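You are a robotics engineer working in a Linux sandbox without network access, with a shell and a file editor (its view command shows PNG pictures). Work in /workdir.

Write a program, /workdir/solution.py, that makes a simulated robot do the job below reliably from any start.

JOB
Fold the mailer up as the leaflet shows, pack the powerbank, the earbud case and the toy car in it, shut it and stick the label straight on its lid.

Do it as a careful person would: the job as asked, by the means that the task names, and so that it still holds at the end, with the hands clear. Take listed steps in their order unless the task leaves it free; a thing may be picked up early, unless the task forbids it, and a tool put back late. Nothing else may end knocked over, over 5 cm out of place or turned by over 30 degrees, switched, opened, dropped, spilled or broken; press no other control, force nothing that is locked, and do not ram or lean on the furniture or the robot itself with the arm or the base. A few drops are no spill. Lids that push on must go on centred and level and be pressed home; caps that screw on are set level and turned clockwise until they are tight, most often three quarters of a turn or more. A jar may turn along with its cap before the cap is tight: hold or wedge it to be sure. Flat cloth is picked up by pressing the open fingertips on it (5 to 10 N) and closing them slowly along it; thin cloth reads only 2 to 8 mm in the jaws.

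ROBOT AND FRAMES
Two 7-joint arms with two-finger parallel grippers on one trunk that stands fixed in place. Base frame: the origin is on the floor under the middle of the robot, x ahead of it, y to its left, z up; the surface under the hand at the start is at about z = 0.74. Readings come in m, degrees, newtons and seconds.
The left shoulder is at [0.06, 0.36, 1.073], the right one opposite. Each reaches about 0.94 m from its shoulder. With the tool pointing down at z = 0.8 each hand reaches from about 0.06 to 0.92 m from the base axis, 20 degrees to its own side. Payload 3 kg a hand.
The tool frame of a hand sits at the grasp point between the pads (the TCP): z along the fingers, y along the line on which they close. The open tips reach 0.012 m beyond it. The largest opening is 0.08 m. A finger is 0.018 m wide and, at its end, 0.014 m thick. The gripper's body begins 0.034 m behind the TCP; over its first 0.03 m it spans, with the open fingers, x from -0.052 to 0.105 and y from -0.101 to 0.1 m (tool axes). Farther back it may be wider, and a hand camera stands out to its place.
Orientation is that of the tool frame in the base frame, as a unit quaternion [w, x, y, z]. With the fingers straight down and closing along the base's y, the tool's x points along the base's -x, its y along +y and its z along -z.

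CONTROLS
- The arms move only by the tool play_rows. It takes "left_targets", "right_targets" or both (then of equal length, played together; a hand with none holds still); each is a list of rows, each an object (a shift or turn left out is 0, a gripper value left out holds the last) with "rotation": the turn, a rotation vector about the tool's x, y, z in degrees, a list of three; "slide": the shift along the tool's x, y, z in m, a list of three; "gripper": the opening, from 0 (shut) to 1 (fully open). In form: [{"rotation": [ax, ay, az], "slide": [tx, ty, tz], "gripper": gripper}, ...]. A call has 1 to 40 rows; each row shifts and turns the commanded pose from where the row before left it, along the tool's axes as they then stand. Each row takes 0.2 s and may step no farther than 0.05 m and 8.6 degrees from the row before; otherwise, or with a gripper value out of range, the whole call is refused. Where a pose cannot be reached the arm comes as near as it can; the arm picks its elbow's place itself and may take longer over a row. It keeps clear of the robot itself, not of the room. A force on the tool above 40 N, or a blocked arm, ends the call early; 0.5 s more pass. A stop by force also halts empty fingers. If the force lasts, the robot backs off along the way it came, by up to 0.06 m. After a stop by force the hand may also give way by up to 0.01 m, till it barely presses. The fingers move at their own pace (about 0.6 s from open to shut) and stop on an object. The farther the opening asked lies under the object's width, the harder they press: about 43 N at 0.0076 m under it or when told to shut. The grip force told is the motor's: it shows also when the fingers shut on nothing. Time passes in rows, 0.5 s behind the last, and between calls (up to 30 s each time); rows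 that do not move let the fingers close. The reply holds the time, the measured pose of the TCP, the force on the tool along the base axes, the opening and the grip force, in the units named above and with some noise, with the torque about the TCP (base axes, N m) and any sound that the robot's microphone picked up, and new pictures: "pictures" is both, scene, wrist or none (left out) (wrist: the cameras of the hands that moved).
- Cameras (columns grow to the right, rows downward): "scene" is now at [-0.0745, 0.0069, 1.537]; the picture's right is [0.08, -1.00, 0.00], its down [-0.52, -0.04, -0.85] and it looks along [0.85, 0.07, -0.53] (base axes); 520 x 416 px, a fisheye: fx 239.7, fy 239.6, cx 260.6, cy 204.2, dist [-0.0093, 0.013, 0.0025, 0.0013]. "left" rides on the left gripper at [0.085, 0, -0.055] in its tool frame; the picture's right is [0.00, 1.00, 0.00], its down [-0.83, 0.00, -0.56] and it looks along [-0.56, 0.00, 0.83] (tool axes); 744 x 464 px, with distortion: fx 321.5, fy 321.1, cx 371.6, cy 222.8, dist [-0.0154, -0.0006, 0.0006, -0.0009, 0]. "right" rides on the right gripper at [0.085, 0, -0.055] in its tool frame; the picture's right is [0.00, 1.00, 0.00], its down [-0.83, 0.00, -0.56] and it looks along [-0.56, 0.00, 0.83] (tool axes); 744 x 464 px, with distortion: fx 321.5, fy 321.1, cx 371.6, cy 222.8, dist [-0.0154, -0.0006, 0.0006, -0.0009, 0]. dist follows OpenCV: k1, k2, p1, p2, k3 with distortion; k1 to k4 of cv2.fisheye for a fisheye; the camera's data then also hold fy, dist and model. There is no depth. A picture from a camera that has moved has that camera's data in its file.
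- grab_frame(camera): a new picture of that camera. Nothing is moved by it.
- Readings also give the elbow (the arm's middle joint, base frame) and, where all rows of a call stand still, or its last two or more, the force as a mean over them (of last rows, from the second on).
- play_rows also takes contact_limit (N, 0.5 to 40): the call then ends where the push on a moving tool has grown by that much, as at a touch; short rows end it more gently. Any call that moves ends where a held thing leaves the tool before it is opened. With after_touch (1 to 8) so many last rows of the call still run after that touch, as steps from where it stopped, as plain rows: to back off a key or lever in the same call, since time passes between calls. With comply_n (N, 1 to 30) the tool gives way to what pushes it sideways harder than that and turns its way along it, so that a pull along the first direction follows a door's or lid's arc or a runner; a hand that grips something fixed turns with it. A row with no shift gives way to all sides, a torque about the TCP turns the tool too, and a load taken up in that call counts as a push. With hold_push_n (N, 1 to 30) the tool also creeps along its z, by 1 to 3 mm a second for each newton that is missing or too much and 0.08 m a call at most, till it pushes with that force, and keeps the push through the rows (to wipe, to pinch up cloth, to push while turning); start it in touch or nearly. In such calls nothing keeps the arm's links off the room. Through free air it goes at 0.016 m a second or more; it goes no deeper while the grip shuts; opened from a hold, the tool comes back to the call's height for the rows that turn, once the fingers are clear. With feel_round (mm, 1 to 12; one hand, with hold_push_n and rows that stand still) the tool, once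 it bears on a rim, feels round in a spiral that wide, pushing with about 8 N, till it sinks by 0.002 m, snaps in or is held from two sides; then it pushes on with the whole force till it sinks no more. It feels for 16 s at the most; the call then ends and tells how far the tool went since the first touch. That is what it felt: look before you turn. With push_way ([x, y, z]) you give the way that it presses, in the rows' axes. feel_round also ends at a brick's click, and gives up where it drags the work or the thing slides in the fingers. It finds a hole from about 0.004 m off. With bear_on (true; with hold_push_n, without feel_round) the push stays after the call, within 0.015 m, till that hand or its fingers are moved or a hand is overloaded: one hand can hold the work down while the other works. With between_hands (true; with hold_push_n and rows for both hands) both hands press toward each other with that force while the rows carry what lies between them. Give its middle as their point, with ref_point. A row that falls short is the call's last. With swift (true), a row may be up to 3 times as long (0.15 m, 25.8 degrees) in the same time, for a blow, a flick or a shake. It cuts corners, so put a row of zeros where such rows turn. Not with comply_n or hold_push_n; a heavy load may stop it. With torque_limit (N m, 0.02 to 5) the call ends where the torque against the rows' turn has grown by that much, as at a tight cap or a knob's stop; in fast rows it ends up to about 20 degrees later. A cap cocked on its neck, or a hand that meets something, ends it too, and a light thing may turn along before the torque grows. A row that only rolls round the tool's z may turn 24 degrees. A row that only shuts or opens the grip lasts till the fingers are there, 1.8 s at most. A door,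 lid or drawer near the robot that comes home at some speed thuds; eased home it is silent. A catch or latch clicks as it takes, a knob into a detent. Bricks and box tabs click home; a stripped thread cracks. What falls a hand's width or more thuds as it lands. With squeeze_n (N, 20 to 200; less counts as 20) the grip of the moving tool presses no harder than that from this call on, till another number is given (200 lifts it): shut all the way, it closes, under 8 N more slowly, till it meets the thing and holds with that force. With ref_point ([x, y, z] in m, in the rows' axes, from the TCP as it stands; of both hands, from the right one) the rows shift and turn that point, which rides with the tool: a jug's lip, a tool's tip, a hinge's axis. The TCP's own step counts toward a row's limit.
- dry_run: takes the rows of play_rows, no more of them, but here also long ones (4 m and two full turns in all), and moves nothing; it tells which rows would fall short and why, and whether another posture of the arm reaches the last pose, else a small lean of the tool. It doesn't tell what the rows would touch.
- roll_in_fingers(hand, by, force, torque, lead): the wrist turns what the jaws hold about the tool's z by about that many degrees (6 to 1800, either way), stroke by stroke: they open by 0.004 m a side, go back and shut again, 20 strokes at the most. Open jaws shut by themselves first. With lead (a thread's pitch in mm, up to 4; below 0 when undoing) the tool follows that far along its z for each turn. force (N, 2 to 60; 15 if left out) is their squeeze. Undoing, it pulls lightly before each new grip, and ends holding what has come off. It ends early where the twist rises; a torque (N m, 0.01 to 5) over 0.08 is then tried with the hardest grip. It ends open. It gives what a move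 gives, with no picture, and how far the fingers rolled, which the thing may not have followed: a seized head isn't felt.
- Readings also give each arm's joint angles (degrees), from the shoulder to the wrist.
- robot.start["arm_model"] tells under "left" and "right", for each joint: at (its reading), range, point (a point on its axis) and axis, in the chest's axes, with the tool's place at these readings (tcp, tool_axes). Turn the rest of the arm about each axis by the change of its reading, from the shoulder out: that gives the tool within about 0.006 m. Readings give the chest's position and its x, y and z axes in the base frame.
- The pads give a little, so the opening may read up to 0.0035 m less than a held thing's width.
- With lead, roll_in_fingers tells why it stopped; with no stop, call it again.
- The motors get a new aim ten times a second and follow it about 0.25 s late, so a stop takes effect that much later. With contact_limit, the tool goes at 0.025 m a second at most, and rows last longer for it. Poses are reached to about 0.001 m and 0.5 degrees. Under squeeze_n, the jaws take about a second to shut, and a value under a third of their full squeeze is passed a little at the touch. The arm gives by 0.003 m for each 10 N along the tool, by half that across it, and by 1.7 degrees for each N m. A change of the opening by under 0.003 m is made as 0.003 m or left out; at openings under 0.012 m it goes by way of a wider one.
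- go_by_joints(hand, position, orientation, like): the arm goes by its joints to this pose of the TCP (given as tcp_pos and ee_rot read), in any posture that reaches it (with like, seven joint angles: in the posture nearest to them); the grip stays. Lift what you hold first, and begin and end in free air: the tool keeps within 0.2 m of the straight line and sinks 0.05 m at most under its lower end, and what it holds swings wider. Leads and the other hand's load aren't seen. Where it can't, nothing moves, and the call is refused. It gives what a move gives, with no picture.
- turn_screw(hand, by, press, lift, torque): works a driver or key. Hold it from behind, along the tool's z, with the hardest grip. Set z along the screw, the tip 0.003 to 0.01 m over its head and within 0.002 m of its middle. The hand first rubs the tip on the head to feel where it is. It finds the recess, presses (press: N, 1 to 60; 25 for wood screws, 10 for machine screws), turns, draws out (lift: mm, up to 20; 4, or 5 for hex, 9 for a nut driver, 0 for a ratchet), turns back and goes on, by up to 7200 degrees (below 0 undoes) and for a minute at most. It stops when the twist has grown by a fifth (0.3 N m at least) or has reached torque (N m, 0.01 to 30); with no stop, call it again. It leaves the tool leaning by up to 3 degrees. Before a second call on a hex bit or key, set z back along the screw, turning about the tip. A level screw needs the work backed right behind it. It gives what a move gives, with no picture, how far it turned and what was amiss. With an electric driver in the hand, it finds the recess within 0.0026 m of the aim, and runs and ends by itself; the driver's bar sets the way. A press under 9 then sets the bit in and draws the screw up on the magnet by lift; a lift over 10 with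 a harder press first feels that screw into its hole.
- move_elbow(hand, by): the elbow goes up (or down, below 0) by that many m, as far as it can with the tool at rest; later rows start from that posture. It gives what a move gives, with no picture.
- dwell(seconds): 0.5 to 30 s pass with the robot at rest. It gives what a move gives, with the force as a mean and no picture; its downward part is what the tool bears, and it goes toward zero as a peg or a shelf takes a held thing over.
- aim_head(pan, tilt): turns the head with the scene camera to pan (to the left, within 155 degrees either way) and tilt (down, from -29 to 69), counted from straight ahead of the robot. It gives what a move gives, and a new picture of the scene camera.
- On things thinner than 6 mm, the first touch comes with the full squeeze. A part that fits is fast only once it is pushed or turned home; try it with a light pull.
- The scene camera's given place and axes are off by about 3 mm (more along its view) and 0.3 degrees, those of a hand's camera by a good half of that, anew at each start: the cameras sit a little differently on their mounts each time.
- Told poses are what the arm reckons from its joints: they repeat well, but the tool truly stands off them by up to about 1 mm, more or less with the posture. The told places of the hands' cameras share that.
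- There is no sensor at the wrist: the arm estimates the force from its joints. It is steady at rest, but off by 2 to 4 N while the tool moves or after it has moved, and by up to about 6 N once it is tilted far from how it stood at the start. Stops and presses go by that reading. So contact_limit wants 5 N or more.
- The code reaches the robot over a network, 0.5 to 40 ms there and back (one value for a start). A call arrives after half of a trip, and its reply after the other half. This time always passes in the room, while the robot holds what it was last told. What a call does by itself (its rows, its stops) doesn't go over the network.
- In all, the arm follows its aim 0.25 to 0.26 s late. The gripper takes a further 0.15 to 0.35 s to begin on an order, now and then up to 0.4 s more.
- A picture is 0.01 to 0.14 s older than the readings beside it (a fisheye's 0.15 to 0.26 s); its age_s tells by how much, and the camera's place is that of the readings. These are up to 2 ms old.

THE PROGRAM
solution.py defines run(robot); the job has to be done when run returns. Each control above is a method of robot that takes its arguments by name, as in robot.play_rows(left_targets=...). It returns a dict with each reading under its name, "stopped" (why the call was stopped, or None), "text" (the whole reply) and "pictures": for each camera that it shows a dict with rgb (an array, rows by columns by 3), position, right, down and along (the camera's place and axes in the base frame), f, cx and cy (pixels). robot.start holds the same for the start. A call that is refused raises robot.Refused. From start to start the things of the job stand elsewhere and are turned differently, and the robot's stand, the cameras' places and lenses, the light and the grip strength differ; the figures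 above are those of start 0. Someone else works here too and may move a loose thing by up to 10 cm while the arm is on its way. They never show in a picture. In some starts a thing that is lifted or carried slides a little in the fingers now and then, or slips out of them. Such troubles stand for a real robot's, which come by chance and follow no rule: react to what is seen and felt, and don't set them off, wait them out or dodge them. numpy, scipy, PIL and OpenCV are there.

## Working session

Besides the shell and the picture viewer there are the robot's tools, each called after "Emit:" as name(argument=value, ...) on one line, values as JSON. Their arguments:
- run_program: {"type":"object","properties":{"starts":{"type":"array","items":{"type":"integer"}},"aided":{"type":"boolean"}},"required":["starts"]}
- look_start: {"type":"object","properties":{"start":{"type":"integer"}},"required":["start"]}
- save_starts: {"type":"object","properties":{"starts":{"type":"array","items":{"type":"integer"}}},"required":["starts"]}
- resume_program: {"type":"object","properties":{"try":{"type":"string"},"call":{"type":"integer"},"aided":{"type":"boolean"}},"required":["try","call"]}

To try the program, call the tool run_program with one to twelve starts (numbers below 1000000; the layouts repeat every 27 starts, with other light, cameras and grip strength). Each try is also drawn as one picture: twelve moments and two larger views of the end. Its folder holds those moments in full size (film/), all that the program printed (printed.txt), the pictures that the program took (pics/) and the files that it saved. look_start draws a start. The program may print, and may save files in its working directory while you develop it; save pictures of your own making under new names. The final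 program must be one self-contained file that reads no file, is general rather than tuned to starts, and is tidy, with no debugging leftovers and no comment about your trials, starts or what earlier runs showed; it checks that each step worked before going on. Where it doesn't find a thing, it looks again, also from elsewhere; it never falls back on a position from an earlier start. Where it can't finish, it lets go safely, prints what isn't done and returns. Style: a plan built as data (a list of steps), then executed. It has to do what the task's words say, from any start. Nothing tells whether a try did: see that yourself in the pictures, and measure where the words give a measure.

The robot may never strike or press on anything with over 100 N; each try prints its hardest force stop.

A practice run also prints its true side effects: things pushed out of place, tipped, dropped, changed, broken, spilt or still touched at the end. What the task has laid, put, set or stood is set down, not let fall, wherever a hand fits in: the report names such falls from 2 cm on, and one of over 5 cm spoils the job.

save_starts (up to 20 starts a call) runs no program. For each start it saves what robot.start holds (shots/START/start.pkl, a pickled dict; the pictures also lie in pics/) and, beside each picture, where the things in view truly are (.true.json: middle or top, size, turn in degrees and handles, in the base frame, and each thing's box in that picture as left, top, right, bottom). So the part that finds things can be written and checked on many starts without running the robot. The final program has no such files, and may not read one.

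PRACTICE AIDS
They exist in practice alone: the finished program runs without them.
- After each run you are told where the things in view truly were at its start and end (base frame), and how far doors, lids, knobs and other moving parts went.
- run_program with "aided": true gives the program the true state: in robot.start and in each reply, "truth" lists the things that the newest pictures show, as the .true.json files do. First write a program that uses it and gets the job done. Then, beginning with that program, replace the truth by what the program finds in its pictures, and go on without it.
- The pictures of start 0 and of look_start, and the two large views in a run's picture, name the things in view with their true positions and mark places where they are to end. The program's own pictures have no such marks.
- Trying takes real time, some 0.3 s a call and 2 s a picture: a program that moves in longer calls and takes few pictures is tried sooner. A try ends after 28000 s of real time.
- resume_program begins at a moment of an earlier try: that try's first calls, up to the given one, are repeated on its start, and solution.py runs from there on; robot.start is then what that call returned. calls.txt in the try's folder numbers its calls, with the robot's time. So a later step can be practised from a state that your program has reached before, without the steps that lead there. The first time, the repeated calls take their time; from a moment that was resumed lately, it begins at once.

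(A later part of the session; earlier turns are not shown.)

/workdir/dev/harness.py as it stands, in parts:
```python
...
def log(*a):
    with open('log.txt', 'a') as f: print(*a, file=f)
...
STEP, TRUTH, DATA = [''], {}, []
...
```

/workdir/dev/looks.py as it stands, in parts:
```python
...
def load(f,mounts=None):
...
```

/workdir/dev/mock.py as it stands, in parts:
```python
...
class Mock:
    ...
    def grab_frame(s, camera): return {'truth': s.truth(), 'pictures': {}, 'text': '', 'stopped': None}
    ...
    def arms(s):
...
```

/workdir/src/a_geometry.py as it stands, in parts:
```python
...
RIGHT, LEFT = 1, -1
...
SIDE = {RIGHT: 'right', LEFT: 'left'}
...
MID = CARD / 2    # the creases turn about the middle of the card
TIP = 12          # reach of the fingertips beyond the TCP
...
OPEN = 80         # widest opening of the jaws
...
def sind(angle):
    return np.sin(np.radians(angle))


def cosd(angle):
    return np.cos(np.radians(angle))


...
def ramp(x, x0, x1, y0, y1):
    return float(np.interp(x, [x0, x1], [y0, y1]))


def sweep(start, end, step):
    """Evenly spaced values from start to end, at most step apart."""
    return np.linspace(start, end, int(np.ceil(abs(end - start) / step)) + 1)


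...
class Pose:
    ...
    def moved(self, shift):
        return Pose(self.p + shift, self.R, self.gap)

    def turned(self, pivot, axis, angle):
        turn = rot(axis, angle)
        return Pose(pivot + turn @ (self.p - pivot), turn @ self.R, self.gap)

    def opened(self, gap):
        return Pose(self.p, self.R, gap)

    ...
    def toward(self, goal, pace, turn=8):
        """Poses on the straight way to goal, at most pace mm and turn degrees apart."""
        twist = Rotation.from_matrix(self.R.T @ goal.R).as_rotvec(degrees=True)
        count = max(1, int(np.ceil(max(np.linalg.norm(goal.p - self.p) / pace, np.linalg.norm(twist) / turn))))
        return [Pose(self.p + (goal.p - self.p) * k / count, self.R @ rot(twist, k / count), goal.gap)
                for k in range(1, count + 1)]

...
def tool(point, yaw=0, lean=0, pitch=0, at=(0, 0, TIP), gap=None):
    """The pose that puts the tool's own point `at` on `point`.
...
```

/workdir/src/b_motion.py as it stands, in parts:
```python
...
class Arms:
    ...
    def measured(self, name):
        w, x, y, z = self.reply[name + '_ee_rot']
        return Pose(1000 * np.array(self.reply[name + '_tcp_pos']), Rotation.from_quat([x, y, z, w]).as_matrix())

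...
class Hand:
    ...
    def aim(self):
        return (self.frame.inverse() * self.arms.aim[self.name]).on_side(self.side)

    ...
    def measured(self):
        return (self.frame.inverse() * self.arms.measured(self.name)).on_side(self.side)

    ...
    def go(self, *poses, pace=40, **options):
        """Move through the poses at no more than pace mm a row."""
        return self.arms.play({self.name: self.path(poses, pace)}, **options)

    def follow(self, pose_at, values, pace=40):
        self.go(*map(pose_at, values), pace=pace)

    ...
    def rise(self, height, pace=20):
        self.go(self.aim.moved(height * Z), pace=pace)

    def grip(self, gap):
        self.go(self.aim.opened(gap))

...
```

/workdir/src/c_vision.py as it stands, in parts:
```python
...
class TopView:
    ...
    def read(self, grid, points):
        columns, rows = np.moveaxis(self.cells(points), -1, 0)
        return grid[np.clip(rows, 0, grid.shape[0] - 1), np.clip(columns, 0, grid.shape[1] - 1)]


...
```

```bash
cd /workdir && ls; ls runs 2>/dev/null | tail -20; ./tr 056_start0 roll | head -60
```

```text
build
dev
last
logs
pics
runs
sheet
shots
solution.py
src
start0
sum
tr
v
051_start25
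051_start3
051_start4
051_start6
052_start14
052_start18
052_start2
053_start19
053_start22
053_start26
053_start3
053_start4
054_start4
055_start26
056_start0
056_start1
056_start19
056_start22
056_start26
056_start8
# 056_start0
185 L[498.7 301.6 98.0] f[1 1 1] w58 R[487.5 -91.8 200.4] f[-1 1 -1] w80
186 L[499.2 301.5 98.2] f[1 0 1] w58 R[441.0 98.0 84.3] f[-0 1 -0] w48
187 L[499.2 301.6 98.0] f[1 0 1] w58 R[445.6 97.4 51.1] f[-0 0 -0] w12
188 L[499.2 301.6 98.1] f[1 0 1] w58 R[445.6 97.4 51.2] f[-0 0 -1] w3
189 L[499.2 301.6 98.1] f[1 0 1] w58 R[450.4 97.7 51.6] f[-1 1 -1] w3
190 L[548.7 231.8 80.5] f[1 1 -1] w58 R[450.6 97.6 51.7] f[-1 1 -1] w3
191 L[547.6 231.5 75.5] f[2 2 7] w58 R[450.5 97.6 51.8] f[-2 0 0] w3
192 L[512.8 230.8 71.6] f[5 3 10] w57 R[450.3 97.5 51.3] f[-2 0 -0] w3
193 L[512.7 230.7 71.5] f[6 3 14] w57 R[450.3 97.4 51.3] f[-2 0 -0] w3
194 L[512.3 230.6 71.5] f[3 3 15] w57 R[450.3 97.4 51.6] f[-1 -0 -1] w40
195 L[512.4 230.5 71.5] f[4 4 15] w57 R[445.8 97.4 125.8] f[-0 1 -2] w40
196 L[512.4 230.5 71.5] f[3 2 15] w57 R[427.4 -134.2 20.9] f[1 0 -0] w80
197 L[512.4 230.5 71.5] f[4 3 14] w57 R[427.4 -104.6 25.3] f[-0 1 -1] w80
198 L[512.4 230.4 71.5] f[3 3 15] w57 R[512.3 -22.0 113.4] f[-0 -0 -1] w80
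199 L[512.5 230.4 71.4] f[3 4 18] w57 R[512.2 -22.5 113.6] f[-0 -0 -1] w80
200 L[512.5 230.3 71.4] f[3 4 18] w57 R[512.4 35.3 81.0] f[1 1 1] w80
201 L[512.3 230.2 71.4] f[1 4 19] w57 R[512.5 37.0 46.7] f[-1 3 1] w38
202 L[512.5 230.0 71.4] f[4 2 17] w57 R[512.6 27.4 43.0] f[-1 -0 4] w10
203 L[512.4 229.9 71.4] f[3 2 18] w57 R[512.6 26.9 43.0] f[-2 -1 4] w9
204 L[512.4 229.9 71.4] f[4 2 17] w57 R[512.7 27.1 43.0] f[-6 -5 16] w9
205 L[512.4 229.9 71.4] f[3 2 18] w57 R[512.9 27.3 42.7] f[-0 1 -1] w40
206 L[512.4 229.9 71.4] f[3 2 17] w57 R[512.6 27.4 144.9] f[-0 0 -1] w40
207 L[498.9 300.6 98.3] f[1 0 0] w58 R[512.7 27.4 145.0] f[-0 0 -0] w40
208 L[481.7 399.3 141.8] f[-2 0 -1] w58 R[512.9 27.5 145.0] f[-1 -0 -1] w40
209 L[486.4 344.0 262.3] f[-2 0 -0] w80 R[487.7 -88.7 260.5] f[-0 1 -0] w80
210 L[486.4 344.0 262.2] f[-1 2 1] w80 R[486.7 -88.7 261.7] f[-0 1 -1] w80
213 L[486.4 344.0 262.2] f[-1 2 1] w80 R[486.8 -98.4 311.2] f[-1 2 -2] w80
214 L[486.2 353.5 311.7] f[-0 2 -1] w80 R[486.7 -98.3 310.9] f[-1 2 -1] w80
215 L[489.2 342.8 262.8] f[-0 -1 -1] w80 R[488.4 -90.7 261.0] f[-0 1 -0] w80
218 L[501.4 298.8 99.3] f[3 2 2] w58 R[488.7 -90.6 261.5] f[-1 1 -1] w80
219 L[501.4 299.0 99.5] f[2 2 1] w58 R[442.6 97.5 85.8] f[-1 1 -1] w48
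220 L[501.6 299.2 99.3] f[2 2 1] w58 R[447.1 96.8 52.6] f[-0 1 -0] w12
221 L[501.6 299.2 99.3] f[2 2 1] w58 R[447.4 96.7 53.2] f[-1 2 -1] w3
222 L[501.7 299.2 99.3] f[2 2 1] w58 R[451.3 96.8 53.5] f[-1 2 -0] w3
223 L[531.5 228.8 81.9] f[-0 4 2] w58 R[451.3 96.9 53.5] f[-2 2 -1] w3
224 L[532.0 228.5 75.6] f[-0 4 12] w58 R[451.2 96.9 53.7] f[-1 0 -0] w3
225 L[514.2 228.6 72.2] f[0 3 13] w57 R[451.2 96.8 53.3] f[-1 1 -2] w3
226 L[514.4 228.5 72.1] f[-1 5 18] w57 R[451.3 96.8 53.3] f[0 1 -2] w3
227 L[514.4 228.2 72.2] f[-0 3 17] w57 R[451.0 96.7 53.5] f[-1 0 -2] w40
228 L[514.4 228.2 72.2] f[0 3 16] w57 R[447.5 96.3 126.0] f[-0 1 -1] w40
229 L[514.4 228.3 72.2] f[-1 3 18] w57 R[427.8 -135.2 21.1] f[1 0 0] w80
230 L[514.4 228.3 72.2] f[0 3 17] w57 R[427.3 -105.3 25.9] f[-0 1 -1] w80
231 L[514.4 228.3 72.2] f[-0 3 16] w57 R[513.2 -22.9 114.7] f[-1 1 -1] w80
232 L[514.7 228.3 72.1] f[-1 4 20] w57 R[513.0 -23.0 114.7] f[-0 1 -1] w80
233 L[514.8 228.4 71.9] f[-1 3 20] w57 R[513.2 34.4 82.0] f[-0 1 -0] w80
234 L[514.6 228.8 72.7] f[-1 6 7] w58 R[515.1 39.9 72.3] f[-3 -2 7] w47
235 L[515.1 228.8 72.4] f[1 4 26] w57 R[514.9 40.0 72.0] f[-2 -2 5] w50
236 L[515.4 228.8 72.3] f[1 4 26] w57 R[514.5 48.6 118.8] f[-1 1 -2] w50
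237 L[506.9 276.8 67.2] f[2 -2 6] w58 R[514.5 48.4 118.6] f[-1 1 -1] w50
238 L[491.1 343.2 261.4] f[0 1 -1] w80 R[489.6 -92.4 257.5] f[-1 1 -0] w80
239 L[489.1 343.9 262.0] f[-1 2 -0] w80 R[489.4 -92.4 257.7] f[-2 2 0] w80
242 L[499.3 332.8 98.1] f[1 3 3] w58 R[489.3 -92.6 257.7] f[-1 0 -1] w80
243 L[499.1 332.7 98.1] f[3 2 3] w58 R[439.2 129.0 83.0] f[-2 -0 0] w48
244 L[499.2 332.8 98.0] f[3 2 3] w58 R[443.4 129.3 50.0] f[-2 -0 -2] w12
245 L[499.2 332.8 98.1] f[3 2 3] w58 R[443.3 129.2 50.2] f[-1 -0 -2] w3
246 L[499.1 332.8 98.1] f[3 2 3] w58 R[447.6 128.9 50.5] f[-1 0 -1] w3
247 L[530.3 262.9 80.2] f[1 0 1] w58 R[447.7 129.1 50.8] f[-1 -0 -1] w3
248 L[531.8 263.5 74.4] f[1 1 8] w58 R[447.6 129.0 50.8] f[-2 2 -2] w3
249 L[514.1 263.1 72.0] f[4 3 16] w57 R[447.4 128.9 50.5] f[-2 1 -1] w3
```

```bash
cd /workdir && cat > dev/t.py <<'E'
import glob,pickle,numpy as np
for d in sorted(glob.glob('runs/05[346]*')):
    for f in sorted(glob.glob(d+'/look*.pkl')):
        L=pickle.load(open(f,'rb')); T=L['truth']
        if not L['step'].startswith(('roll','lock','press the')): continue
        for s in ('right','left'):
            try: a=[T[f'mailer {s} {n}']['now'] for n in ('outer wall','wall top','inner wall')]
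            except KeyError: continue
            if a[1]<20: continue
            c=np.radians(np.cumsum(a)); u=103+np.dot([63,7,64],np.cos(c)); w=1.4+np.dot([63,7,64],np.sin(c))
            print(d[5:],f[-6:-4],L['step'][:18],s,a,'tab %.2f %.2f'%(u,w),[T.get(f'mailer {s} {e} ear',{}).get('now') for e in ('front','back')])
print(T['mailer left wall top'])
E
python3 dev/t.py; ./tr 056_start19 "roll the left" | head -24;  ./tr 056_start19 "press the left" | head -14
```

```text
053_start3 13 roll the right wal right [89.6, 80.5, 98.7] tab 95.20 1.62 [89.5, None]
053_start3 14 roll the left wall right [89.6, 80.5, 98.7] tab 95.20 1.62 [89.5, None]
054_start4 01 roll the right wal right [89.6, 79.9, 99.3] tab 95.22 1.69 [89.5, None]
054_start4 02 roll the left wall left [89.7, 76.8, 102.4] tab 95.29 2.05 [89.5, None]
054_start4 13 press the label on right [89.6, 80.5, 98.8] tab 95.32 1.61 [None, None]
054_start4 13 press the label on left [89.6, 80.3, 99.0] tab 95.32 1.64 [None, None]
056_start0 14 roll the right wal right [50.7, 51.0, 61.1] tab 80.35 75.93 [88.6, 86.5]
056_start0 15 roll the right wal right [50.7, 51.0, 61.1] tab 80.35 75.93 [88.6, 86.5]
056_start1 14 roll the right wal right [89.8, 69.4, 109.2] tab 94.89 2.91 [89.5, None]
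056_start1 15 press the right ta right [50.6, 43.4, 63.4] tab 83.41 81.66 [87.8, 87.0]
056_start1 16 press the right ta right [46.7, 45.2, 63.3] tab 87.88 81.09 [88.5, 87.0]
056_start1 17 press the right ta right [43.2, 47.4, 63.4] tab 91.33 79.58 [89.1, 87.0]
056_start19 14 roll the right wal right [89.6, 77.8, 101.4] tab 95.27 1.94 [89.5, None]
056_start19 15 roll the left wall left [89.9, 69.5, 109.1] tab 94.88 2.88 [89.6, None]
056_start19 16 press the left tab left [89.8, 69.6, 108.8] tab 94.66 2.89 [89.5, None]
056_start19 17 press the left tab left [89.8, 69.7, 108.5] tab 94.43 2.89 [89.5, None]
056_start19 18 press the left tab left [89.8, 69.8, 108.2] tab 94.20 2.89 [89.5, None]
056_start22 16 roll the right wal right [89.7, 73.8, 105.3] tab 95.28 2.40 [89.5, None]
056_start22 17 roll the left wall left [89.9, 69.4, 109.2] tab 94.89 2.90 [89.6, None]
056_start22 18 press the left tab left [89.8, 69.7, 108.7] tab 94.65 2.88 [89.5, None]
056_start22 19 press the left tab left [89.8, 69.8, 108.3] tab 94.31 2.88 [89.5, None]
056_start22 20 press the left tab right [89.6, 80.4, 98.9] tab 95.32 1.63 [89.5, None]
056_start26 17 roll the right wal right [50.9, 50.2, 61.9] tab 80.18 75.87 [89.1, 86.7]
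056_start26 18 roll the right wal right [50.9, 50.2, 61.9] tab 80.18 75.87 [89.1, 86.7]
056_start8 17 roll the right wal right [51.0, 50.2, 61.9] tab 80.05 75.83 [89.0, 86.8]
056_start8 18 roll the right wal right [51.0, 50.2, 61.9] tab 80.05 75.83 [89.0, 86.8]
{'name': 'mailer left wall top', 'centre': [0.518, 0.252, 0.742], 'moves': 'turns', 'axis': [1.0, -0.03, 0.0], 'pivot': [0.518, 0.248, 0.742], 'now': 0.1, 'shut_open': [90.0, 0.0]}
# 056_start19
216 L[450.9 279.6 21.9] f[2 1 2] w80 R[528.1 -81.3 153.3] f[0 -1 -0] w0
217 L[450.7 279.7 22.1] f[2 0 1] w80 R[474.0 -53.4 86.1] f[-0 -1 -0] w48
218 L[450.7 279.5 22.1] f[2 0 1] w80 R[475.8 -53.3 53.7] f[1 -1 0] w12
219 L[450.8 279.5 22.1] f[2 0 1] w80 R[475.8 -53.3 53.7] f[1 -1 0] w3
220 L[450.7 279.5 22.1] f[2 0 1] w80 R[494.8 -53.4 85.3] f[1 -3 -3] w3
221 L[451.3 255.7 21.9] f[2 4 2] w80 R[496.1 -55.2 85.4] f[0 -4 -2] w3
222 L[450.7 254.6 22.1] f[2 2 2] w80 R[476.6 -53.8 53.8] f[0 -3 4] w3
223 L[537.0 167.4 114.3] f[0 2 2] w80 R[475.9 -52.9 53.7] f[2 -0 1] w3
224 L[536.8 110.3 82.0] f[1 1 2] w80 R[475.9 -53.6 53.9] f[2 -3 5] w3
225 L[536.6 109.1 47.3] f[1 0 1] w36 R[475.3 -53.0 53.9] f[1 -1 4] w3
226 L[536.5 117.9 44.2] f[-0 1 8] w12 R[475.1 -53.3 53.9] f[0 -0 2] w3
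227 L[536.9 118.6 43.7] f[-0 3 7] w9 R[475.6 -53.8 53.8] f[-0 -3 4] w3
228 L[536.9 118.5 43.7] f[-5 6 20] w9 R[475.6 -53.8 53.8] f[2 -1 1] w3
229 L[536.8 119.3 44.1] f[2 1 0] w40 R[475.7 -53.2 53.7] f[0 0 3] w3
230 L[536.2 118.5 146.3] f[0 0 2] w40 R[475.8 -53.1 53.7] f[1 1 3] w3
231 L[536.3 118.2 146.0] f[0 1 2] w40 R[475.6 -53.2 53.7] f[1 0 -0] w40
232 L[536.5 118.2 145.9] f[1 1 1] w40 R[475.5 -53.7 125.5] f[1 -0 -2] w40
233 L[512.4 235.1 260.4] f[2 1 -0] w80 R[513.2 -198.7 260.8] f[-1 -1 -1] w80
234 L[512.5 235.1 260.6] f[2 1 1] w80 R[513.0 -198.9 261.7] f[0 -0 1] w80
235 L[512.9 235.5 261.5] f[1 1 1] w80 R[512.9 -199.0 262.0] f[1 -0 0] w80
# 056_start19
238 L[524.9 118.1 97.3] f[1 1 1] w0 R[512.8 -198.9 262.1] f[1 -1 -1] w80
239 L[525.3 118.5 82.6] f[1 0 2] w0 R[513.0 -198.9 262.0] f[1 -0 -1] w80
240 L[525.5 118.3 79.6] f[-3 3 16] w0 R[512.7 -198.9 262.2] f[1 0 -1] w80
241 L[524.9 119.2 153.1] f[2 1 -0] w0 R[513.0 -198.9 262.0] f[1 0 -0] w80
242 L[525.5 118.3 97.0] f[0 1 3] w0 R[512.8 -198.9 262.0] f[0 -1 1] w80
243 L[525.7 118.3 82.3] f[-0 -0 2] w0 R[512.9 -198.7 261.9] f[-0 -1 1] w80
244 L[525.5 117.6 79.5] f[-7 3 22] w0 R[512.5 -198.7 262.1] f[-0 -0 1] w80
245 L[525.0 118.8 150.3] f[2 0 1] w0 R[513.1 -198.7 261.8] f[-0 -0 -0] w80
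246 L[525.6 118.2 95.8] f[1 0 2] w0 R[513.1 -198.9 261.7] f[0 -0 0] w80
247 L[525.3 118.4 82.9] f[2 0 2] w0 R[512.9 -198.8 261.9] f[-0 -0 0] w80
248 L[525.4 117.8 79.5] f[-7 3 26] w0 R[512.3 -198.9 262.2] f[0 -0 0] w80
249 L[525.0 118.9 148.4] f[1 0 -0] w0 R[512.9 -198.9 262.0] f[0 -0 0] w80
250 L[525.1 118.8 148.2] f[1 0 -0] w0 R[512.6 -207.6 310.8] f[-0 0 -2] w80
```

```bash
cd /workdir
cat >> dev/harness.py <<'E'
def tab(job, side, note=''):
    TRUTH.clear(); s = SIDE[side]; r = job.arms.reply; names = [f'mailer {s} {n}' for n in ('outer wall', 'wall top', 'inner wall')]
    for c in (s, 'scene', SIDE[-side]):
        if not all(n in TRUTH for n in names): job.arms.robot.grab_frame(camera=c)
    a = [TRUTH.get(n, {}).get('now', np.nan) for n in names]; c = np.radians(np.cumsum(a))
    log('   ', note, a, 'tab %.2f %.2f' % (103 + np.dot([63, 7, 64], np.cos(c)), 1.4 + np.dot([63, 7, 64], np.sin(c))), job.hand(side).measured.p, np.array(r[s + '_ft_force']), 'w%.2f g%.0f' % (job.hand(side).width, r[s + '_grip_force']), 'clicks', job.arms.clicks)
E
cat > dev/x.py <<'E'

def over_inner_wall(roll):
    def ray(angle):
        return np.array([-sind(angle), 0, cosd(angle)])

    ridge = np.array([103, 0, 63 + MID]) + 7 * ray(np.interp(roll, [90, 135, 155, 178], [70, 100, 100, 68]))
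    point = ridge + 45 * ray(roll) + MID * ray(roll - 90)
    lean = np.interp(roll, [100, 150, 160, 180], [0, 15, 15, 0])
    gap = (ramp(roll, 100, 135, 130, 105) - point[0] + 17.5 * sind(lean)) / cosd(lean) + max(0, 26 * sind(lean) - 2)
    gap = min(gap, OPEN)
    return tool(point, 0, -lean, at=(0, gap / 2, TIP), gap=gap)

def trial(job, side=RIGHT):
    hand = job.hand(side)
    hand.follow(over_inner_wall, sweep(93, 150, 3)); tab(job, side, '150')
    hand.follow(over_inner_wall, sweep(152, 166, 2)); tab(job, side, '166')
    hand.follow(over_inner_wall, sweep(168, 176, 2)); tab(job, side, '176')
    hand.go(over_inner_wall(180).opened(14)); tab(job, side, '180/14')
    hand.grip(0); tab(job, side, 'pinch')
    hand.rise(-5, pace=1); tab(job, side, 'push')
    for k in range(3):
        hand.grip(14); tab(job, side, 'open')
        if job.arms.clicks: break
        hand.grip(0); tab(job, side, 'pinch')
    hand.rise(10, pace=2); tab(job, side, 'up')
E
./build vision=1 truth=0 from=056_start0:184 extra=dev/x.py plan="PLAN[:]=[Step('x',trial)]"; sed -n 198,203p runs/056_start0/calls.txt | cut -c1-150
```

```text
198 412.6 s play_rows
199 413.4 s play_rows
200 417.1 s play_rows
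201 421.6 s play_rows
202 425.6 s play_rows
203 426.9 s play_rows
```

Emit:
resume_program(try="056_start0", call=200, aided=true)

```text
start 0: the program ran to its end; ended at 441 s after 29 calls; force stops 0; side effects: post box left front ear is still touched; post box left back ear is still touched; post box right side is still touched; post box right inner is still touched; picture: runs/057_start0/film.png
truly, at the start (base frame, m): mailer middle [0.527, 0.054, 0.741], turned -97.0 degrees; powerbank middle [0.527, 0.433, 0.75], turned -22.0 degrees; mailer inside top [0.531, 0.054, 0.743], turned -97.0 degrees; earbud case middle [0.737, 0.475, 0.751], turned -149.0 degrees; toy car middle [0.771, 0.349, 0.752], turned 1.0 degrees; label middle [0.581, -0.261, 0.815], turned -106.0 degrees; mailer right outer wall middle [0.511, -0.08, 0.741], turned to -0.0 degrees (shut 90.0, open 0.0); mailer right back ear middle [0.601, -0.081, 0.741], turned to 0.0 degrees (shut 90.0, open 0.0); mailer right wall top middle [0.507, -0.114, 0.741], turned to 0.0 degrees (shut 90.0, open 0.0); mailer back wall middle [0.617, 0.044, 0.741], turned to -0.0 degrees (shut 90.0, open 0.0); mailer right inner wall middle [0.503, -0.149, 0.741], turned to 0.0 degrees (shut 90.0, open 0.0); mailer right front ear middle [0.424, -0.061, 0.741], turned to -0.0 degrees (shut 90.0, open 0.0); mailer front wall middle [0.437, 0.065, 0.741], turned to 0.0 degrees (shut 90.0, open 0.0); mailer right lid wing middle [0.692, -0.081, 0.741], turned to 0.0 degrees (shut 90.0, open 0.0); mailer lid middle [0.705, 0.033, 0.741], turned to -0.0 degrees (shut 90.0, open 0.0); label feeder middle [0.619, -0.271, 0.777], turned -106.0 degrees
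truly, at the end (base frame, m): mailer middle [0.514, 0.128, 0.744], turned -90.0 degrees; powerbank middle [0.561, 0.52, 0.75], turned 0.0 degrees; mailer inside top [0.518, 0.128, 0.745], turned -90.0 degrees; earbud case middle [0.737, 0.475, 0.751], turned -149.0 degrees; toy car middle [0.791, 0.396, 0.752], turned 0.0 degrees; mailer right inner wall middle [0.513, 0.032, 0.78], turned to 112.2 degrees (shut 90.0, open 0.0); mailer right outer wall middle [0.513, 0.026, 0.777], turned to 90.0 degrees (shut 90.0, open 0.0); mailer right wall top middle [0.513, 0.03, 0.81], turned to 67.8 degrees (shut 90.0, open 0.0); mailer right front ear middle [0.477, 0.029, 0.778], turned to 89.6 degrees (shut 90.0, open 0.0); mailer right back ear middle [0.549, 0.029, 0.778], turned to 89.6 degrees (shut 90.0, open 0.0); mailer left front ear middle [0.478, 0.229, 0.774], turned to 90.1 degrees (shut 90.0, open 0.0); mailer left back ear middle [0.55, 0.23, 0.774], turned to 86.4 degrees (shut 90.0, open 0.0); mailer left outer wall middle [0.514, 0.263, 0.742], turned to 1.2 degrees (shut 90.0, open 0.0); mailer left lid wing middle [0.585, 0.246, 0.862], turned to 0.2 degrees (shut 90.0, open 0.0); mailer left wall top middle [0.514, 0.298, 0.742], turned to -0.2 degrees (shut 90.0, open 0.0); mailer right lid wing middle [0.584, 0.015, 0.866], turned to 0.1 degrees (shut 90.0, open 0.0)
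truly, parts that move: mailer right outer wall turns from 90 (shut) to 0 (open) degrees: -0 at the start, -0 to 90.5 on the way, 90 at the end; mailer right back ear turns from 90 (shut) to 0 (open) degrees: 0 at the start, -3.7 to 172 on the way, 89.6 at the end; mailer right wall top turns from 90 (shut) to 0 (open) degrees: 0 at the start, -0.2 to 93.5 on the way, 67.8 at the end; mailer back wall turns from 90 (shut) to 0 (open) degrees: -0 at the start, -0 to 91.2 on the way, 84.1 at the end; mailer right inner wall turns from 90 (shut) to 0 (open) degrees: 0 at the start, 0 to 112.2 on the way, 112.2 at the end; mailer right front ear turns from 90 (shut) to 0 (open) degrees: -0 at the start, -2.7 to 172 on the way, 89.6 at the end; mailer front wall turns from 90 (shut) to 0 (open) degrees: 0 at the start, -0.2 to 137.5 on the way, 85.2 at the end; mailer right lid wing turns from 90 (shut) to 0 (open) degrees: 0 at the start, 0 to 0.1 on the way, 0.1 at the end
```

```bash
cd /workdir && ./logs 30 220
```

```text
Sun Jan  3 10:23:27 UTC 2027
#### 057_start0
== x call 184 t417
    150 [89.6, 93.5, 55.6] tab 63.20 9.33 [89.9 -0.4 41.8] [-0.5  2.2  1.2] w44.40 g1 clicks 0
    166 [89.0, 91.5, 71.9] tab 77.75 3.33 [94.5  0.1 36.5] [-0.6  4.   0.1] w26.30 g4 clicks 0
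    176 [90.3, 70.6, 102.6] tab 88.81 3.10 [98.1  0.1 36.6] [-1.2 -0.4  5.4] w15.20 g7 clicks 0
  ! 191 play_rows ['stopped in row 1 (right hand): the held thing left the tool; the commanded pose is now the measured one']
    180/14 [89.7, 69.7, 107.0] tab 92.76 2.99 [99.8 -0.1 33.9] [-1.   0.4 -1.1] w14.10 g0 clicks 0
    pinch [90.0, 68.8, 111.2] tab 96.47 2.93 [99.7 -0.1 34. ] [-1.4  0.7 -1.4] w9.20 g43 clicks 0
    push [90.0, 68.8, 111.3] tab 96.59 2.93 [99.7  0.5 34. ] [-5.1 -1.9  9.9] w9.20 g43 clicks 0
    open [89.7, 69.6, 107.0] tab 92.65 3.01 [99.7  0.2 34. ] [-0.1  0.9 -1.5] w14.10 g1 clicks 0
    pinch [90.0, 68.9, 111.2] tab 96.58 2.92 [99.6  0.2 34. ] [ 0.4  2.1 -1.7] w9.20 g43 clicks 0
    open [89.6, 70.4, 104.7] tab 90.95 3.07 [99.5  0.4 33.9] [ 0.9  2.9 -1.7] w14.40 g1 clicks 0
    pinch [90.0, 68.8, 111.2] tab 96.47 2.93 [99.8  1.5 34.1] [-0.4  0.1 -0.7] w9.20 g43 clicks 0
    open [89.6, 70.4, 104.7] tab 90.95 3.07 [99.6  0.1 34.2] [-1.4  2.5 -0.3] w14.40 g0 clicks 0
    pinch [90.0, 68.7, 111.3] tab 96.48 2.94 [99.3  1.2 34.2] [0.3 2.1 0. ] w9.20 g44 clicks 0
    up [90.0, 67.8, 112.2] tab 96.52 3.04 [99.5  0.6 38.3] [ 1.   2.5 -3.3] w9.20 g43 clicks 0
END
```

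```bash
cd /workdir && python3 - <<'E'
s=open('dev/x.py').read()
s=s[:s.index('def trial')]+'''def trial(job, side=RIGHT):
    hand = job.hand(side)
    hand.follow(over_inner_wall, sweep(93, 150, 3))
    hand.follow(over_inner_wall, sweep(152, 176, 2)); tab(job, side, '176')
    end = over_inner_wall(180).opened(None)
    hand.go(end); tab(job, side, '180')
    hand.go(end.moved(-6 * Z), pace=1); tab(job, side, 'push6')
    hand.go(end.moved(-7 * Z).opened(0), pace=0.2); tab(job, side, 'pinch')
    hand.go(end.moved(-8 * Z).opened(14), pace=0.2); tab(job, side, 'open')
    hand.grip(0); tab(job, side, 'pinch')
    hand.grip(14); tab(job, side, 'open')
    hand.rise(10, pace=2); tab(job, side, 'up')
'''
open('dev/x.py','w').write(s)
E
./build vision=1 truth=0 from=056_start0:184 extra=dev/x.py plan="PLAN[:]=[Step('x',trial)]"
```

```text
(no output)
```

Emit:
resume_program(try="056_start0", call=200, aided=true)

```text
start 0: the program ran to its end; ended at 440 s after 20 calls; force stops 0; side effects: post box left back ear is still touched; post box left front ear is still touched; picture: runs/058_start0/film.png
truly, at the start (base frame, m): mailer middle [0.527, 0.054, 0.741], turned -97.0 degrees; powerbank middle [0.527, 0.433, 0.75], turned -22.0 degrees; mailer inside top [0.531, 0.054, 0.743], turned -97.0 degrees; earbud case middle [0.737, 0.475, 0.751], turned -149.0 degrees; toy car middle [0.771, 0.349, 0.752], turned 1.0 degrees; label middle [0.581, -0.261, 0.815], turned -106.0 degrees; mailer right outer wall middle [0.511, -0.08, 0.741], turned to -0.0 degrees (shut 90.0, open 0.0); mailer right back ear middle [0.601, -0.081, 0.741], turned to 0.0 degrees (shut 90.0, open 0.0); mailer right wall top middle [0.507, -0.114, 0.741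], turned to 0.0 degrees (shut 90.0, open 0.0); mailer back wall middle [0.617, 0.044, 0.741], turned to -0.0 degrees (shut 90.0, open 0.0); mailer right inner wall middle [0.503, -0.149, 0.741], turned to 0.0 degrees (shut 90.0, open 0.0); mailer right front ear middle [0.424, -0.061, 0.741], turned to -0.0 degrees (shut 90.0, open 0.0); mailer front wall middle [0.437, 0.065, 0.741], turned to 0.0 degrees (shut 90.0, open 0.0); mailer right lid wing middle [0.692, -0.081, 0.741], turned to 0.0 degrees (shut 90.0, open 0.0); mailer lid middle [0.705, 0.033, 0.741], turned to -0.0 degrees (shut 90.0, open 0.0); label feeder middle [0.619, -0.271, 0.777], turned -106.0 degrees
truly, at the end (base frame, m): mailer middle [0.514, 0.129, 0.741], turned -90.0 degrees; mailer inside top [0.518, 0.129, 0.743], turned -90.0 degrees; earbud case middle [0.737, 0.475, 0.751], turned -149.0 degrees; toy car middle [0.791, 0.396, 0.752], turned 0.0 degrees; mailer right outer wall middle [0.514, 0.026, 0.773], turned to 89.8 degrees (shut 90.0, open 0.0); mailer right inner wall middle [0.514, 0.033, 0.776], turned to 109.2 degrees (shut 90.0, open 0.0); mailer right wall top middle [0.514, 0.029, 0.806], turned to 69.5 degrees (shut 90.0, open 0.0); mailer right front ear middle [0.478, 0.029, 0.775], turned to 89.5 degrees (shut 90.0, open 0.0); mailer right back ear middle [0.551, 0.029, 0.775], turned to 89.5 degrees (shut 90.0, open 0.0); mailer left front ear middle [0.477, 0.23, 0.775], turned to 89.2 degrees (shut 90.0, open 0.0); mailer left back ear middle [0.55, 0.229, 0.775], turned to 90.5 degrees (shut 90.0, open 0.0); mailer left outer wall middle [0.513, 0.264, 0.742], turned to 0.2 degrees (shut 90.0, open 0.0); mailer left lid wing middle [0.588, 0.245, 0.862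], turned to 0.2 degrees (shut 90.0, open 0.0); mailer right lid wing middle [0.589, 0.014, 0.862], turned to 0.1 degrees (shut 90.0, open 0.0); mailer front wall middle [0.451, 0.129, 0.773], turned to 83.4 degrees (shut 90.0, open 0.0); mailer back wall middle [0.577, 0.13, 0.773], turned to 83.1 degrees (shut 90.0, open 0.0)
truly, parts that move: mailer right outer wall turns from 90 (shut) to 0 (open) degrees: -0 at the start, -0 to 90.5 on the way, 89.8 at the end; mailer right back ear turns from 90 (shut) to 0 (open) degrees: 0 at the start, 0 to 91.5 on the way, 89.5 at the end; mailer right wall top turns from 90 (shut) to 0 (open) degrees: 0 at the start, 0 to 93.6 on the way, 69.5 at the end; mailer back wall turns from 90 (shut) to 0 (open) degrees: -0 at the start, -0 to 83.1 on the way, 83.1 at the end; mailer right inner wall turns from 90 (shut) to 0 (open) degrees: 0 at the start, 0 to 109.2 on the way, 109.2 at the end; mailer right front ear turns from 90 (shut) to 0 (open) degrees: -0 at the start, -0 to 92 on the way, 89.5 at the end; mailer front wall turns from 90 (shut) to 0 (open) degrees: 0 at the start, 0 to 85.3 on the way, 83.4 at the end; mailer right lid wing turns from 90 (shut) to 0 (open) degrees: 0 at the start, 0 to 0.1 on the way, 0.1 at the end
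```

```bash
cd /workdir && ./logs 30 220
```

```text
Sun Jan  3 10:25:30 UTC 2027
#### 058_start0
== x call 184 t417
    176 [89.6, 72.6, 100.1] tab 88.20 3.12 [98.2 -0.4 36.7] [-1.5  1.3  5. ] w15.50 g6 clicks 0
  ! 188 play_rows ['stopped in row 1 (right hand): the held thing left the tool; the commanded pose is now the measured one']
    180 [89.5, 71.4, 102.6] tab 89.69 3.10 [99.1  0.2 34.2] [0.  1.7 1.3] w14.10 g1 clicks 0
    push6 [89.5, 71.6, 102.4] tab 89.68 3.08 [99.1  0.4 33.6] [-5.5 -0.8 13.1] w14.40 g1 clicks 0
    pinch [89.5, 71.0, 103.8] tab 90.59 3.05 [99.5  0.6 33.5] [-6.3 -3.4 16.9] w12.90 g36 clicks 0
    open [90.4, 69.4, 107.8] tab 93.31 2.87 [98.6  0.6 33.4] [-7.9 -2.5 16.8] w14.10 g0 clicks 0
    pinch [89.9, 71.2, 108.9] tab 96.49 2.67 [99.   0.9 33.5] [-5.3 -0.3 16.5] w9.20 g43 clicks 0
    open [89.8, 69.5, 109.2] tab 95.00 2.90 [99.1  1.1 33.8] [-0.7  1.4 -1. ] w14.10 g0 clicks 0
    up [89.8, 69.5, 109.2] tab 95.00 2.90 [100.2   0.2  35.9] [-0.7  0.9 -1.2] w14.10 g0 clicks 0
END
```

```bash
cd /workdir && python3 - <<'E'
s=open('dev/x.py').read()
s=s[:s.index('def trial')]+'''def trial(job, side=RIGHT):
    hand = job.hand(side)
    hand.follow(over_inner_wall, sweep(93, 150, 3))
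    end = over_inner_wall(180).opened(None)
    hand.go(*map(over_inner_wall, sweep(152, 176, 2)), end.opened(0))
    hand.grip(0); tab(job, side, 'pinch')
    hand.go(end.moved(-8 * Z), pace=1); tab(job, side, 'push8')
    hand.go(end.moved(-9 * Z).opened(14), pace=0.2); tab(job, side, 'open')
    if not job.arms.clicks:
        top = np.array([100, 0, 68]); low = end.moved(-9 * Z)
        for a in (6, 10, 13, 10, 7, 4, 0):
            hand.go(*hand.aim.toward(low.turned(top - 9 * Z, Y, -a), 1, 1)); tab(job, side, f'lean{a}')
    hand.rise(15, pace=2); tab(job, side, 'up')
'''
open('dev/x.py','w').write(s)
E
./build vision=1 truth=0 from=056_start0:184 extra=dev/x.py plan="PLAN[:]=[Step('x',trial)]"
```

```text
(no output)
```

Emit:
resume_program(try="056_start0", call=200, aided=true)

```text
start 0: the program ran to its end; ended at 449 s after 30 calls; force stops 1, the hardest at 71 N; side effects: post box left front ear is still touched; post box left back ear is still touched; post box right side is still touched; picture: runs/059_start0/film.png
truly, at the start (base frame, m): mailer middle [0.527, 0.054, 0.741], turned -97.0 degrees; powerbank middle [0.527, 0.433, 0.75], turned -22.0 degrees; mailer inside top [0.531, 0.054, 0.743], turned -97.0 degrees; earbud case middle [0.737, 0.475, 0.751], turned -149.0 degrees; toy car middle [0.771, 0.349, 0.752], turned 1.0 degrees; label middle [0.581, -0.261, 0.815], turned -106.0 degrees; mailer right outer wall middle [0.511, -0.08, 0.741], turned to -0.0 degrees (shut 90.0, open 0.0); mailer right back ear middle [0.601, -0.081, 0.741], turned to 0.0 degrees (shut 90.0, open 0.0); mailer right wall top middle [0.507, -0.114, 0.741], turned to 0.0 degrees (shut 90.0, open 0.0); mailer back wall middle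 [0.617, 0.044, 0.741], turned to -0.0 degrees (shut 90.0, open 0.0); mailer right inner wall middle [0.503, -0.149, 0.741], turned to 0.0 degrees (shut 90.0, open 0.0); mailer right front ear middle [0.424, -0.061, 0.741], turned to -0.0 degrees (shut 90.0, open 0.0); mailer front wall middle [0.437, 0.065, 0.741], turned to 0.0 degrees (shut 90.0, open 0.0); mailer right lid wing middle [0.692, -0.081, 0.741], turned to 0.0 degrees (shut 90.0, open 0.0); mailer lid middle [0.705, 0.033, 0.741], turned to -0.0 degrees (shut 90.0, open 0.0); label feeder middle [0.619, -0.271, 0.777], turned -106.0 degrees
truly, at the end (base frame, m): mailer middle [0.513, 0.126, 0.742], turned -90.0 degrees; mailer inside top [0.517, 0.126, 0.744], turned -90.0 degrees; earbud case middle [0.737, 0.475, 0.751], turned -149.0 degrees; toy car middle [0.791, 0.396, 0.752], turned 0.0 degrees; mailer right inner wall middle [0.512, 0.031, 0.778], turned to 107.5 degrees (shut 90.0, open 0.0); mailer right outer wall middle [0.512, 0.023, 0.775], turned to 89.7 degrees (shut 90.0, open 0.0); mailer right wall top middle [0.512, 0.027, 0.808], turned to 69.7 degrees (shut 90.0, open 0.0); mailer right front ear middle [0.476, 0.027, 0.776], turned to 89.5 degrees (shut 90.0, open 0.0); mailer right back ear middle [0.548, 0.026, 0.776], turned to 89.5 degrees (shut 90.0, open 0.0); mailer left front ear middle [0.478, 0.228, 0.774], turned to 87.9 degrees (shut 90.0, open 0.0); mailer left back ear middle [0.55, 0.227, 0.774], turned to 88.3 degrees (shut 90.0, open 0.0); mailer left outer wall middle [0.514, 0.261, 0.742], turned to 0.8 degrees (shut 90.0, open 0.0); mailer left lid wing middle [0.586, 0.242, 0.862], turned to 0.2 degrees (shut 90.0, open 0.0); mailer right lid wing middle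 [0.585, 0.011, 0.864], turned to 0.1 degrees (shut 90.0, open 0.0); mailer front wall middle [0.451, 0.127, 0.774], turned to 83.6 degrees (shut 90.0, open 0.0); mailer back wall middle [0.575, 0.126, 0.774], turned to 83.9 degrees (shut 90.0, open 0.0)
truly, parts that move: mailer right outer wall turns from 90 (shut) to 0 (open) degrees: -0 at the start, -0 to 90.6 on the way, 89.7 at the end; mailer right back ear turns from 90 (shut) to 0 (open) degrees: 0 at the start, 0 to 92.1 on the way, 89.5 at the end; mailer right wall top turns from 90 (shut) to 0 (open) degrees: 0 at the start, 0 to 93.6 on the way, 69.7 at the end; mailer back wall turns from 90 (shut) to 0 (open) degrees: -0 at the start, -0 to 84.1 on the way, 83.9 at the end; mailer right inner wall turns from 90 (shut) to 0 (open) degrees: 0 at the start, 0 to 112 on the way, 107.5 at the end; mailer right front ear turns from 90 (shut) to 0 (open) degrees: -0 at the start, -0 to 92.2 on the way, 89.5 at the end; mailer front wall turns from 90 (shut) to 0 (open) degrees: 0 at the start, 0 to 85.4 on the way, 83.6 at the end; mailer right lid wing turns from 90 (shut) to 0 (open) degrees: 0 at the start, 0 to 0.1 on the way, 0.1 at the end
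```

```bash
cd /workdir && ./logs 30 220
```

```text
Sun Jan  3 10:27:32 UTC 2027
#### 059_start0
== x call 184 t417
    pinch [90.0, 68.0, 112.0] tab 96.51 3.02 [99.5 -0.2 36.8] [-0.5  3.3  4.1] w9.20 g42 clicks 0
    push8 [90.1, 68.0, 112.0] tab 96.51 3.01 [99.4 -0.2 36.7] [-7.2 -2.4 22.7] w9.20 g43 clicks 0
  ! 191 play_rows ['stopped in row 1 (right hand): the force on the tool passed its limit at 71 N (the readings are from after the stop); the commanded pose is now the measured one']
    open [90.2, 72.6, 99.1] tab 87.08 3.11 [99.4  0.4 33.4] [-7.8 -4.6 19.8] w15.50 g7 clicks 0
    lean6 [90.6, 71.6, 100.3] tab 87.32 3.08 [98.9  1.1 33.2] [-3.9  4.1 14.3] w16.60 g14 clicks 0
    lean10 [90.4, 69.5, 105.2] tab 90.52 3.04 [100.5   1.5  33.2] [-0.2  3.6 14.4] w15.90 g10 clicks 0
    lean13 [89.8, 69.7, 107.8] tab 93.65 2.92 [102.3   1.5  33.2] [ 0.   8.6 14.2] w14.80 g7 clicks 0
    lean10 [89.8, 69.7, 107.9] tab 93.76 2.92 [102.2   1.5  33.4] [-1.6  1.5 15.9] w14.80 g6 clicks 0
    lean7 [89.7, 70.2, 107.4] tab 93.74 2.88 [101.9   1.6  33.5] [-4.3 -1.  18.8] w14.40 g5 clicks 0
    lean4 [89.7, 70.2, 107.3] tab 93.63 2.88 [101.5   1.5  33.5] [-4.3 -2.2 19. ] w14.80 g6 clicks 0
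    lean0 [89.7, 70.1, 107.3] tab 93.52 2.90 [100.9   1.9  33.7] [-5.9 -4.9 20.2] w15.20 g7 clicks 0
  ! 210 play_rows ['stopped in row 6 (right hand): the held thing left the tool; the commanded pose is now the measured one']
    up [89.7, 69.7, 107.5] tab 93.32 2.96 [100.4   0.1  39.8] [-0.7 -0.2 -1.6] w13.30 g0 clicks 0
END
```

```bash
cd /workdir; python3 - <<'E'
s=open('dev/x.py').read()
s=s[:s.index('def trial')]+'''def trial(job, side=RIGHT):
    hand = job.hand(side)
    hand.follow(over_inner_wall, sweep(93, 150, 3))
    end = over_inner_wall(180).opened(None)
    hand.go(*map(over_inner_wall, sweep(152, 176, 2)), end.opened(7.8).moved(2 * Z)); tab(job, side, 'end')
    hand.grip(0); tab(job, side, 'pinch')
    hand.grip(8.4); tab(job, side, 'ease')
    for d in (2, 4, 6, 8):
        hand.go(end.moved(-d * Z), pace=0.7); tab(job, side, f'push{d}')
    hand.grip(30)
    hand.rise(15, pace=2); tab(job, side, 'up')
'''
open('dev/x.py','w').write(s)
E
./build vision=1 truth=0 from=056_start0:184 extra=dev/x.py plan="PLAN[:]=[Step('x',trial)]"
```

```text
(no output)
```

Emit:
resume_program(try="056_start0", call=200, aided=true)

```text
start 0: the program ran to its end; ended at 437 s after 18 calls; force stops 0; side effects: post box left back ear is still touched; post box left front ear is still touched; picture: runs/060_start0/film.png
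truly, at the start (base frame, m): mailer middle [0.527, 0.054, 0.741], turned -97.0 degrees; powerbank middle [0.527, 0.433, 0.75], turned -22.0 degrees; mailer inside top [0.531, 0.054, 0.743], turned -97.0 degrees; earbud case middle [0.737, 0.475, 0.751], turned -149.0 degrees; toy car middle [0.771, 0.349, 0.752], turned 1.0 degrees; label middle [0.581, -0.261, 0.815], turned -106.0 degrees; mailer right outer wall middle [0.511, -0.08, 0.741], turned to -0.0 degrees (shut 90.0, open 0.0); mailer right back ear middle [0.601, -0.081, 0.741], turned to 0.0 degrees (shut 90.0, open 0.0); mailer right wall top middle [0.507, -0.114, 0.741], turned to 0.0 degrees (shut 90.0, open 0.0); mailer back wall middle [0.617, 0.044, 0.741], turned to -0.0 degrees (shut 90.0, open 0.0); mailer right inner wall middle [0.503, -0.149, 0.741], turned to 0.0 degrees (shut 90.0, open 0.0); mailer right front ear middle [0.424, -0.061, 0.741], turned to -0.0 degrees (shut 90.0, open 0.0); mailer front wall middle [0.437, 0.065, 0.741], turned to 0.0 degrees (shut 90.0, open 0.0); mailer right lid wing middle [0.692, -0.081, 0.741], turned to 0.0 degrees (shut 90.0, open 0.0); mailer lid middle [0.705, 0.033, 0.741], turned to -0.0 degrees (shut 90.0, open 0.0); label feeder middle [0.619, -0.271, 0.777], turned -106.0 degrees
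truly, at the end (base frame, m): mailer middle [0.514, 0.129, 0.741], turned -90.0 degrees; mailer inside top [0.518, 0.129, 0.743], turned -90.0 degrees; earbud case middle [0.737, 0.475, 0.751], turned -149.0 degrees; toy car middle [0.791, 0.396, 0.752], turned 0.0 degrees; mailer right inner wall middle [0.513, 0.033, 0.775], turned to 98.9 degrees (shut 90.0, open 0.0); mailer right outer wall middle [0.513, 0.025, 0.773], turned to 89.6 degrees (shut 90.0, open 0.0); mailer right wall top middle [0.513, 0.029, 0.805], turned to 80.4 degrees (shut 90.0, open 0.0); mailer right front ear middle [0.478, 0.029, 0.774], turned to 89.5 degrees (shut 90.0, open 0.0); mailer right back ear middle [0.549, 0.029, 0.774], turned to 89.5 degrees (shut 90.0, open 0.0); mailer left front ear middle [0.479, 0.229, 0.774], turned to 89.3 degrees (shut 90.0, open 0.0); mailer left back ear middle [0.549, 0.227, 0.774], turned to 93.3 degrees (shut 90.0, open 0.0); mailer left outer wall middle [0.514, 0.264, 0.742], turned to 0.5 degrees (shut 90.0, open 0.0); mailer left lid wing middle [0.584, 0.244, 0.862], turned to 0.2 degrees (shut 90.0, open 0.0); mailer right lid wing middle [0.583, 0.013, 0.862], turned to 0.1 degrees (shut 90.0, open 0.0); mailer front wall middle [0.452, 0.129, 0.773], turned to 85.6 degrees (shut 90.0, open 0.0); mailer back wall middle [0.575, 0.129, 0.773], turned to 85.1 degrees (shut 90.0, open 0.0)
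truly, parts that move: mailer right outer wall turns from 90 (shut) to 0 (open) degrees: -0 at the start, -0 to 90.5 on the way, 89.6 at the end; mailer right back ear turns from 90 (shut) to 0 (open) degrees: 0 at the start, 0 to 91.5 on the way, 89.5 at the end; mailer right wall top turns from 90 (shut) to 0 (open) degrees: 0 at the start, 0 to 93.6 on the way, 80.4 at the end; mailer back wall turns from 90 (shut) to 0 (open) degrees: -0 at the start, -0 to 85.1 on the way, 85.1 at the end; mailer right inner wall turns from 90 (shut) to 0 (open) degrees: 0 at the start, 0 to 111.3 on the way, 98.9 at the end; mailer right front ear turns from 90 (shut) to 0 (open) degrees: -0 at the start, -0 to 92 on the way, 89.5 at the end; mailer front wall turns from 90 (shut) to 0 (open) degrees: 0 at the start, 0 to 85.6 on the way, 85.6 at the end; mailer right lid wing turns from 90 (shut) to 0 (open) degrees: 0 at the start, 0 to 0.1 on the way, 0.1 at the end
```

```bash
cd /workdir && ./logs 30 220
```

```text
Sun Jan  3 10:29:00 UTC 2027
#### 060_start0
== x call 184 t417
    end [90.0, 68.8, 111.2] tab 96.47 2.93 [99.4  0.3 36.8] [0.8 3.8 1.5] w9.20 g17 clicks 0
    pinch [90.0, 68.7, 111.3] tab 96.48 2.94 [99.4  0.3 36.8] [0.7 3.3 0.2] w9.20 g43 clicks 0
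    ease [90.0, 69.4, 110.6] tab 96.45 2.86 [99.4  0.3 36.8] [ 1.   3.9 -0.2] w9.20 g6 clicks 0
  ! 192 play_rows ['heard: click, click']
    push2 [89.7, 80.3, 100.1] tab 96.55 1.61 [99.6  0.7 35.3] [-2.4  1.9  6.2] w9.60 g6 clicks 2
    push4 [89.7, 80.4, 100.0] tab 96.55 1.60 [99.8  1.  32.9] [-0.7  4.   6.2] w9.60 g6 clicks 2
    push6 [89.7, 80.4, 100.0] tab 96.55 1.60 [99.8  1.  32.9] [-2.6  2.3 10.9] w9.60 g6 clicks 2
    push8 [89.7, 80.4, 99.9] tab 96.43 1.60 [99.8  1.1 32.8] [-3.8  1.  15.5] w9.60 g6 clicks 2
    up [89.6, 80.4, 98.9] tab 95.32 1.63 [100.1  -0.2  40.2] [ 0.2  0.3 -1.1] w29.60 g0 clicks 2
END
```

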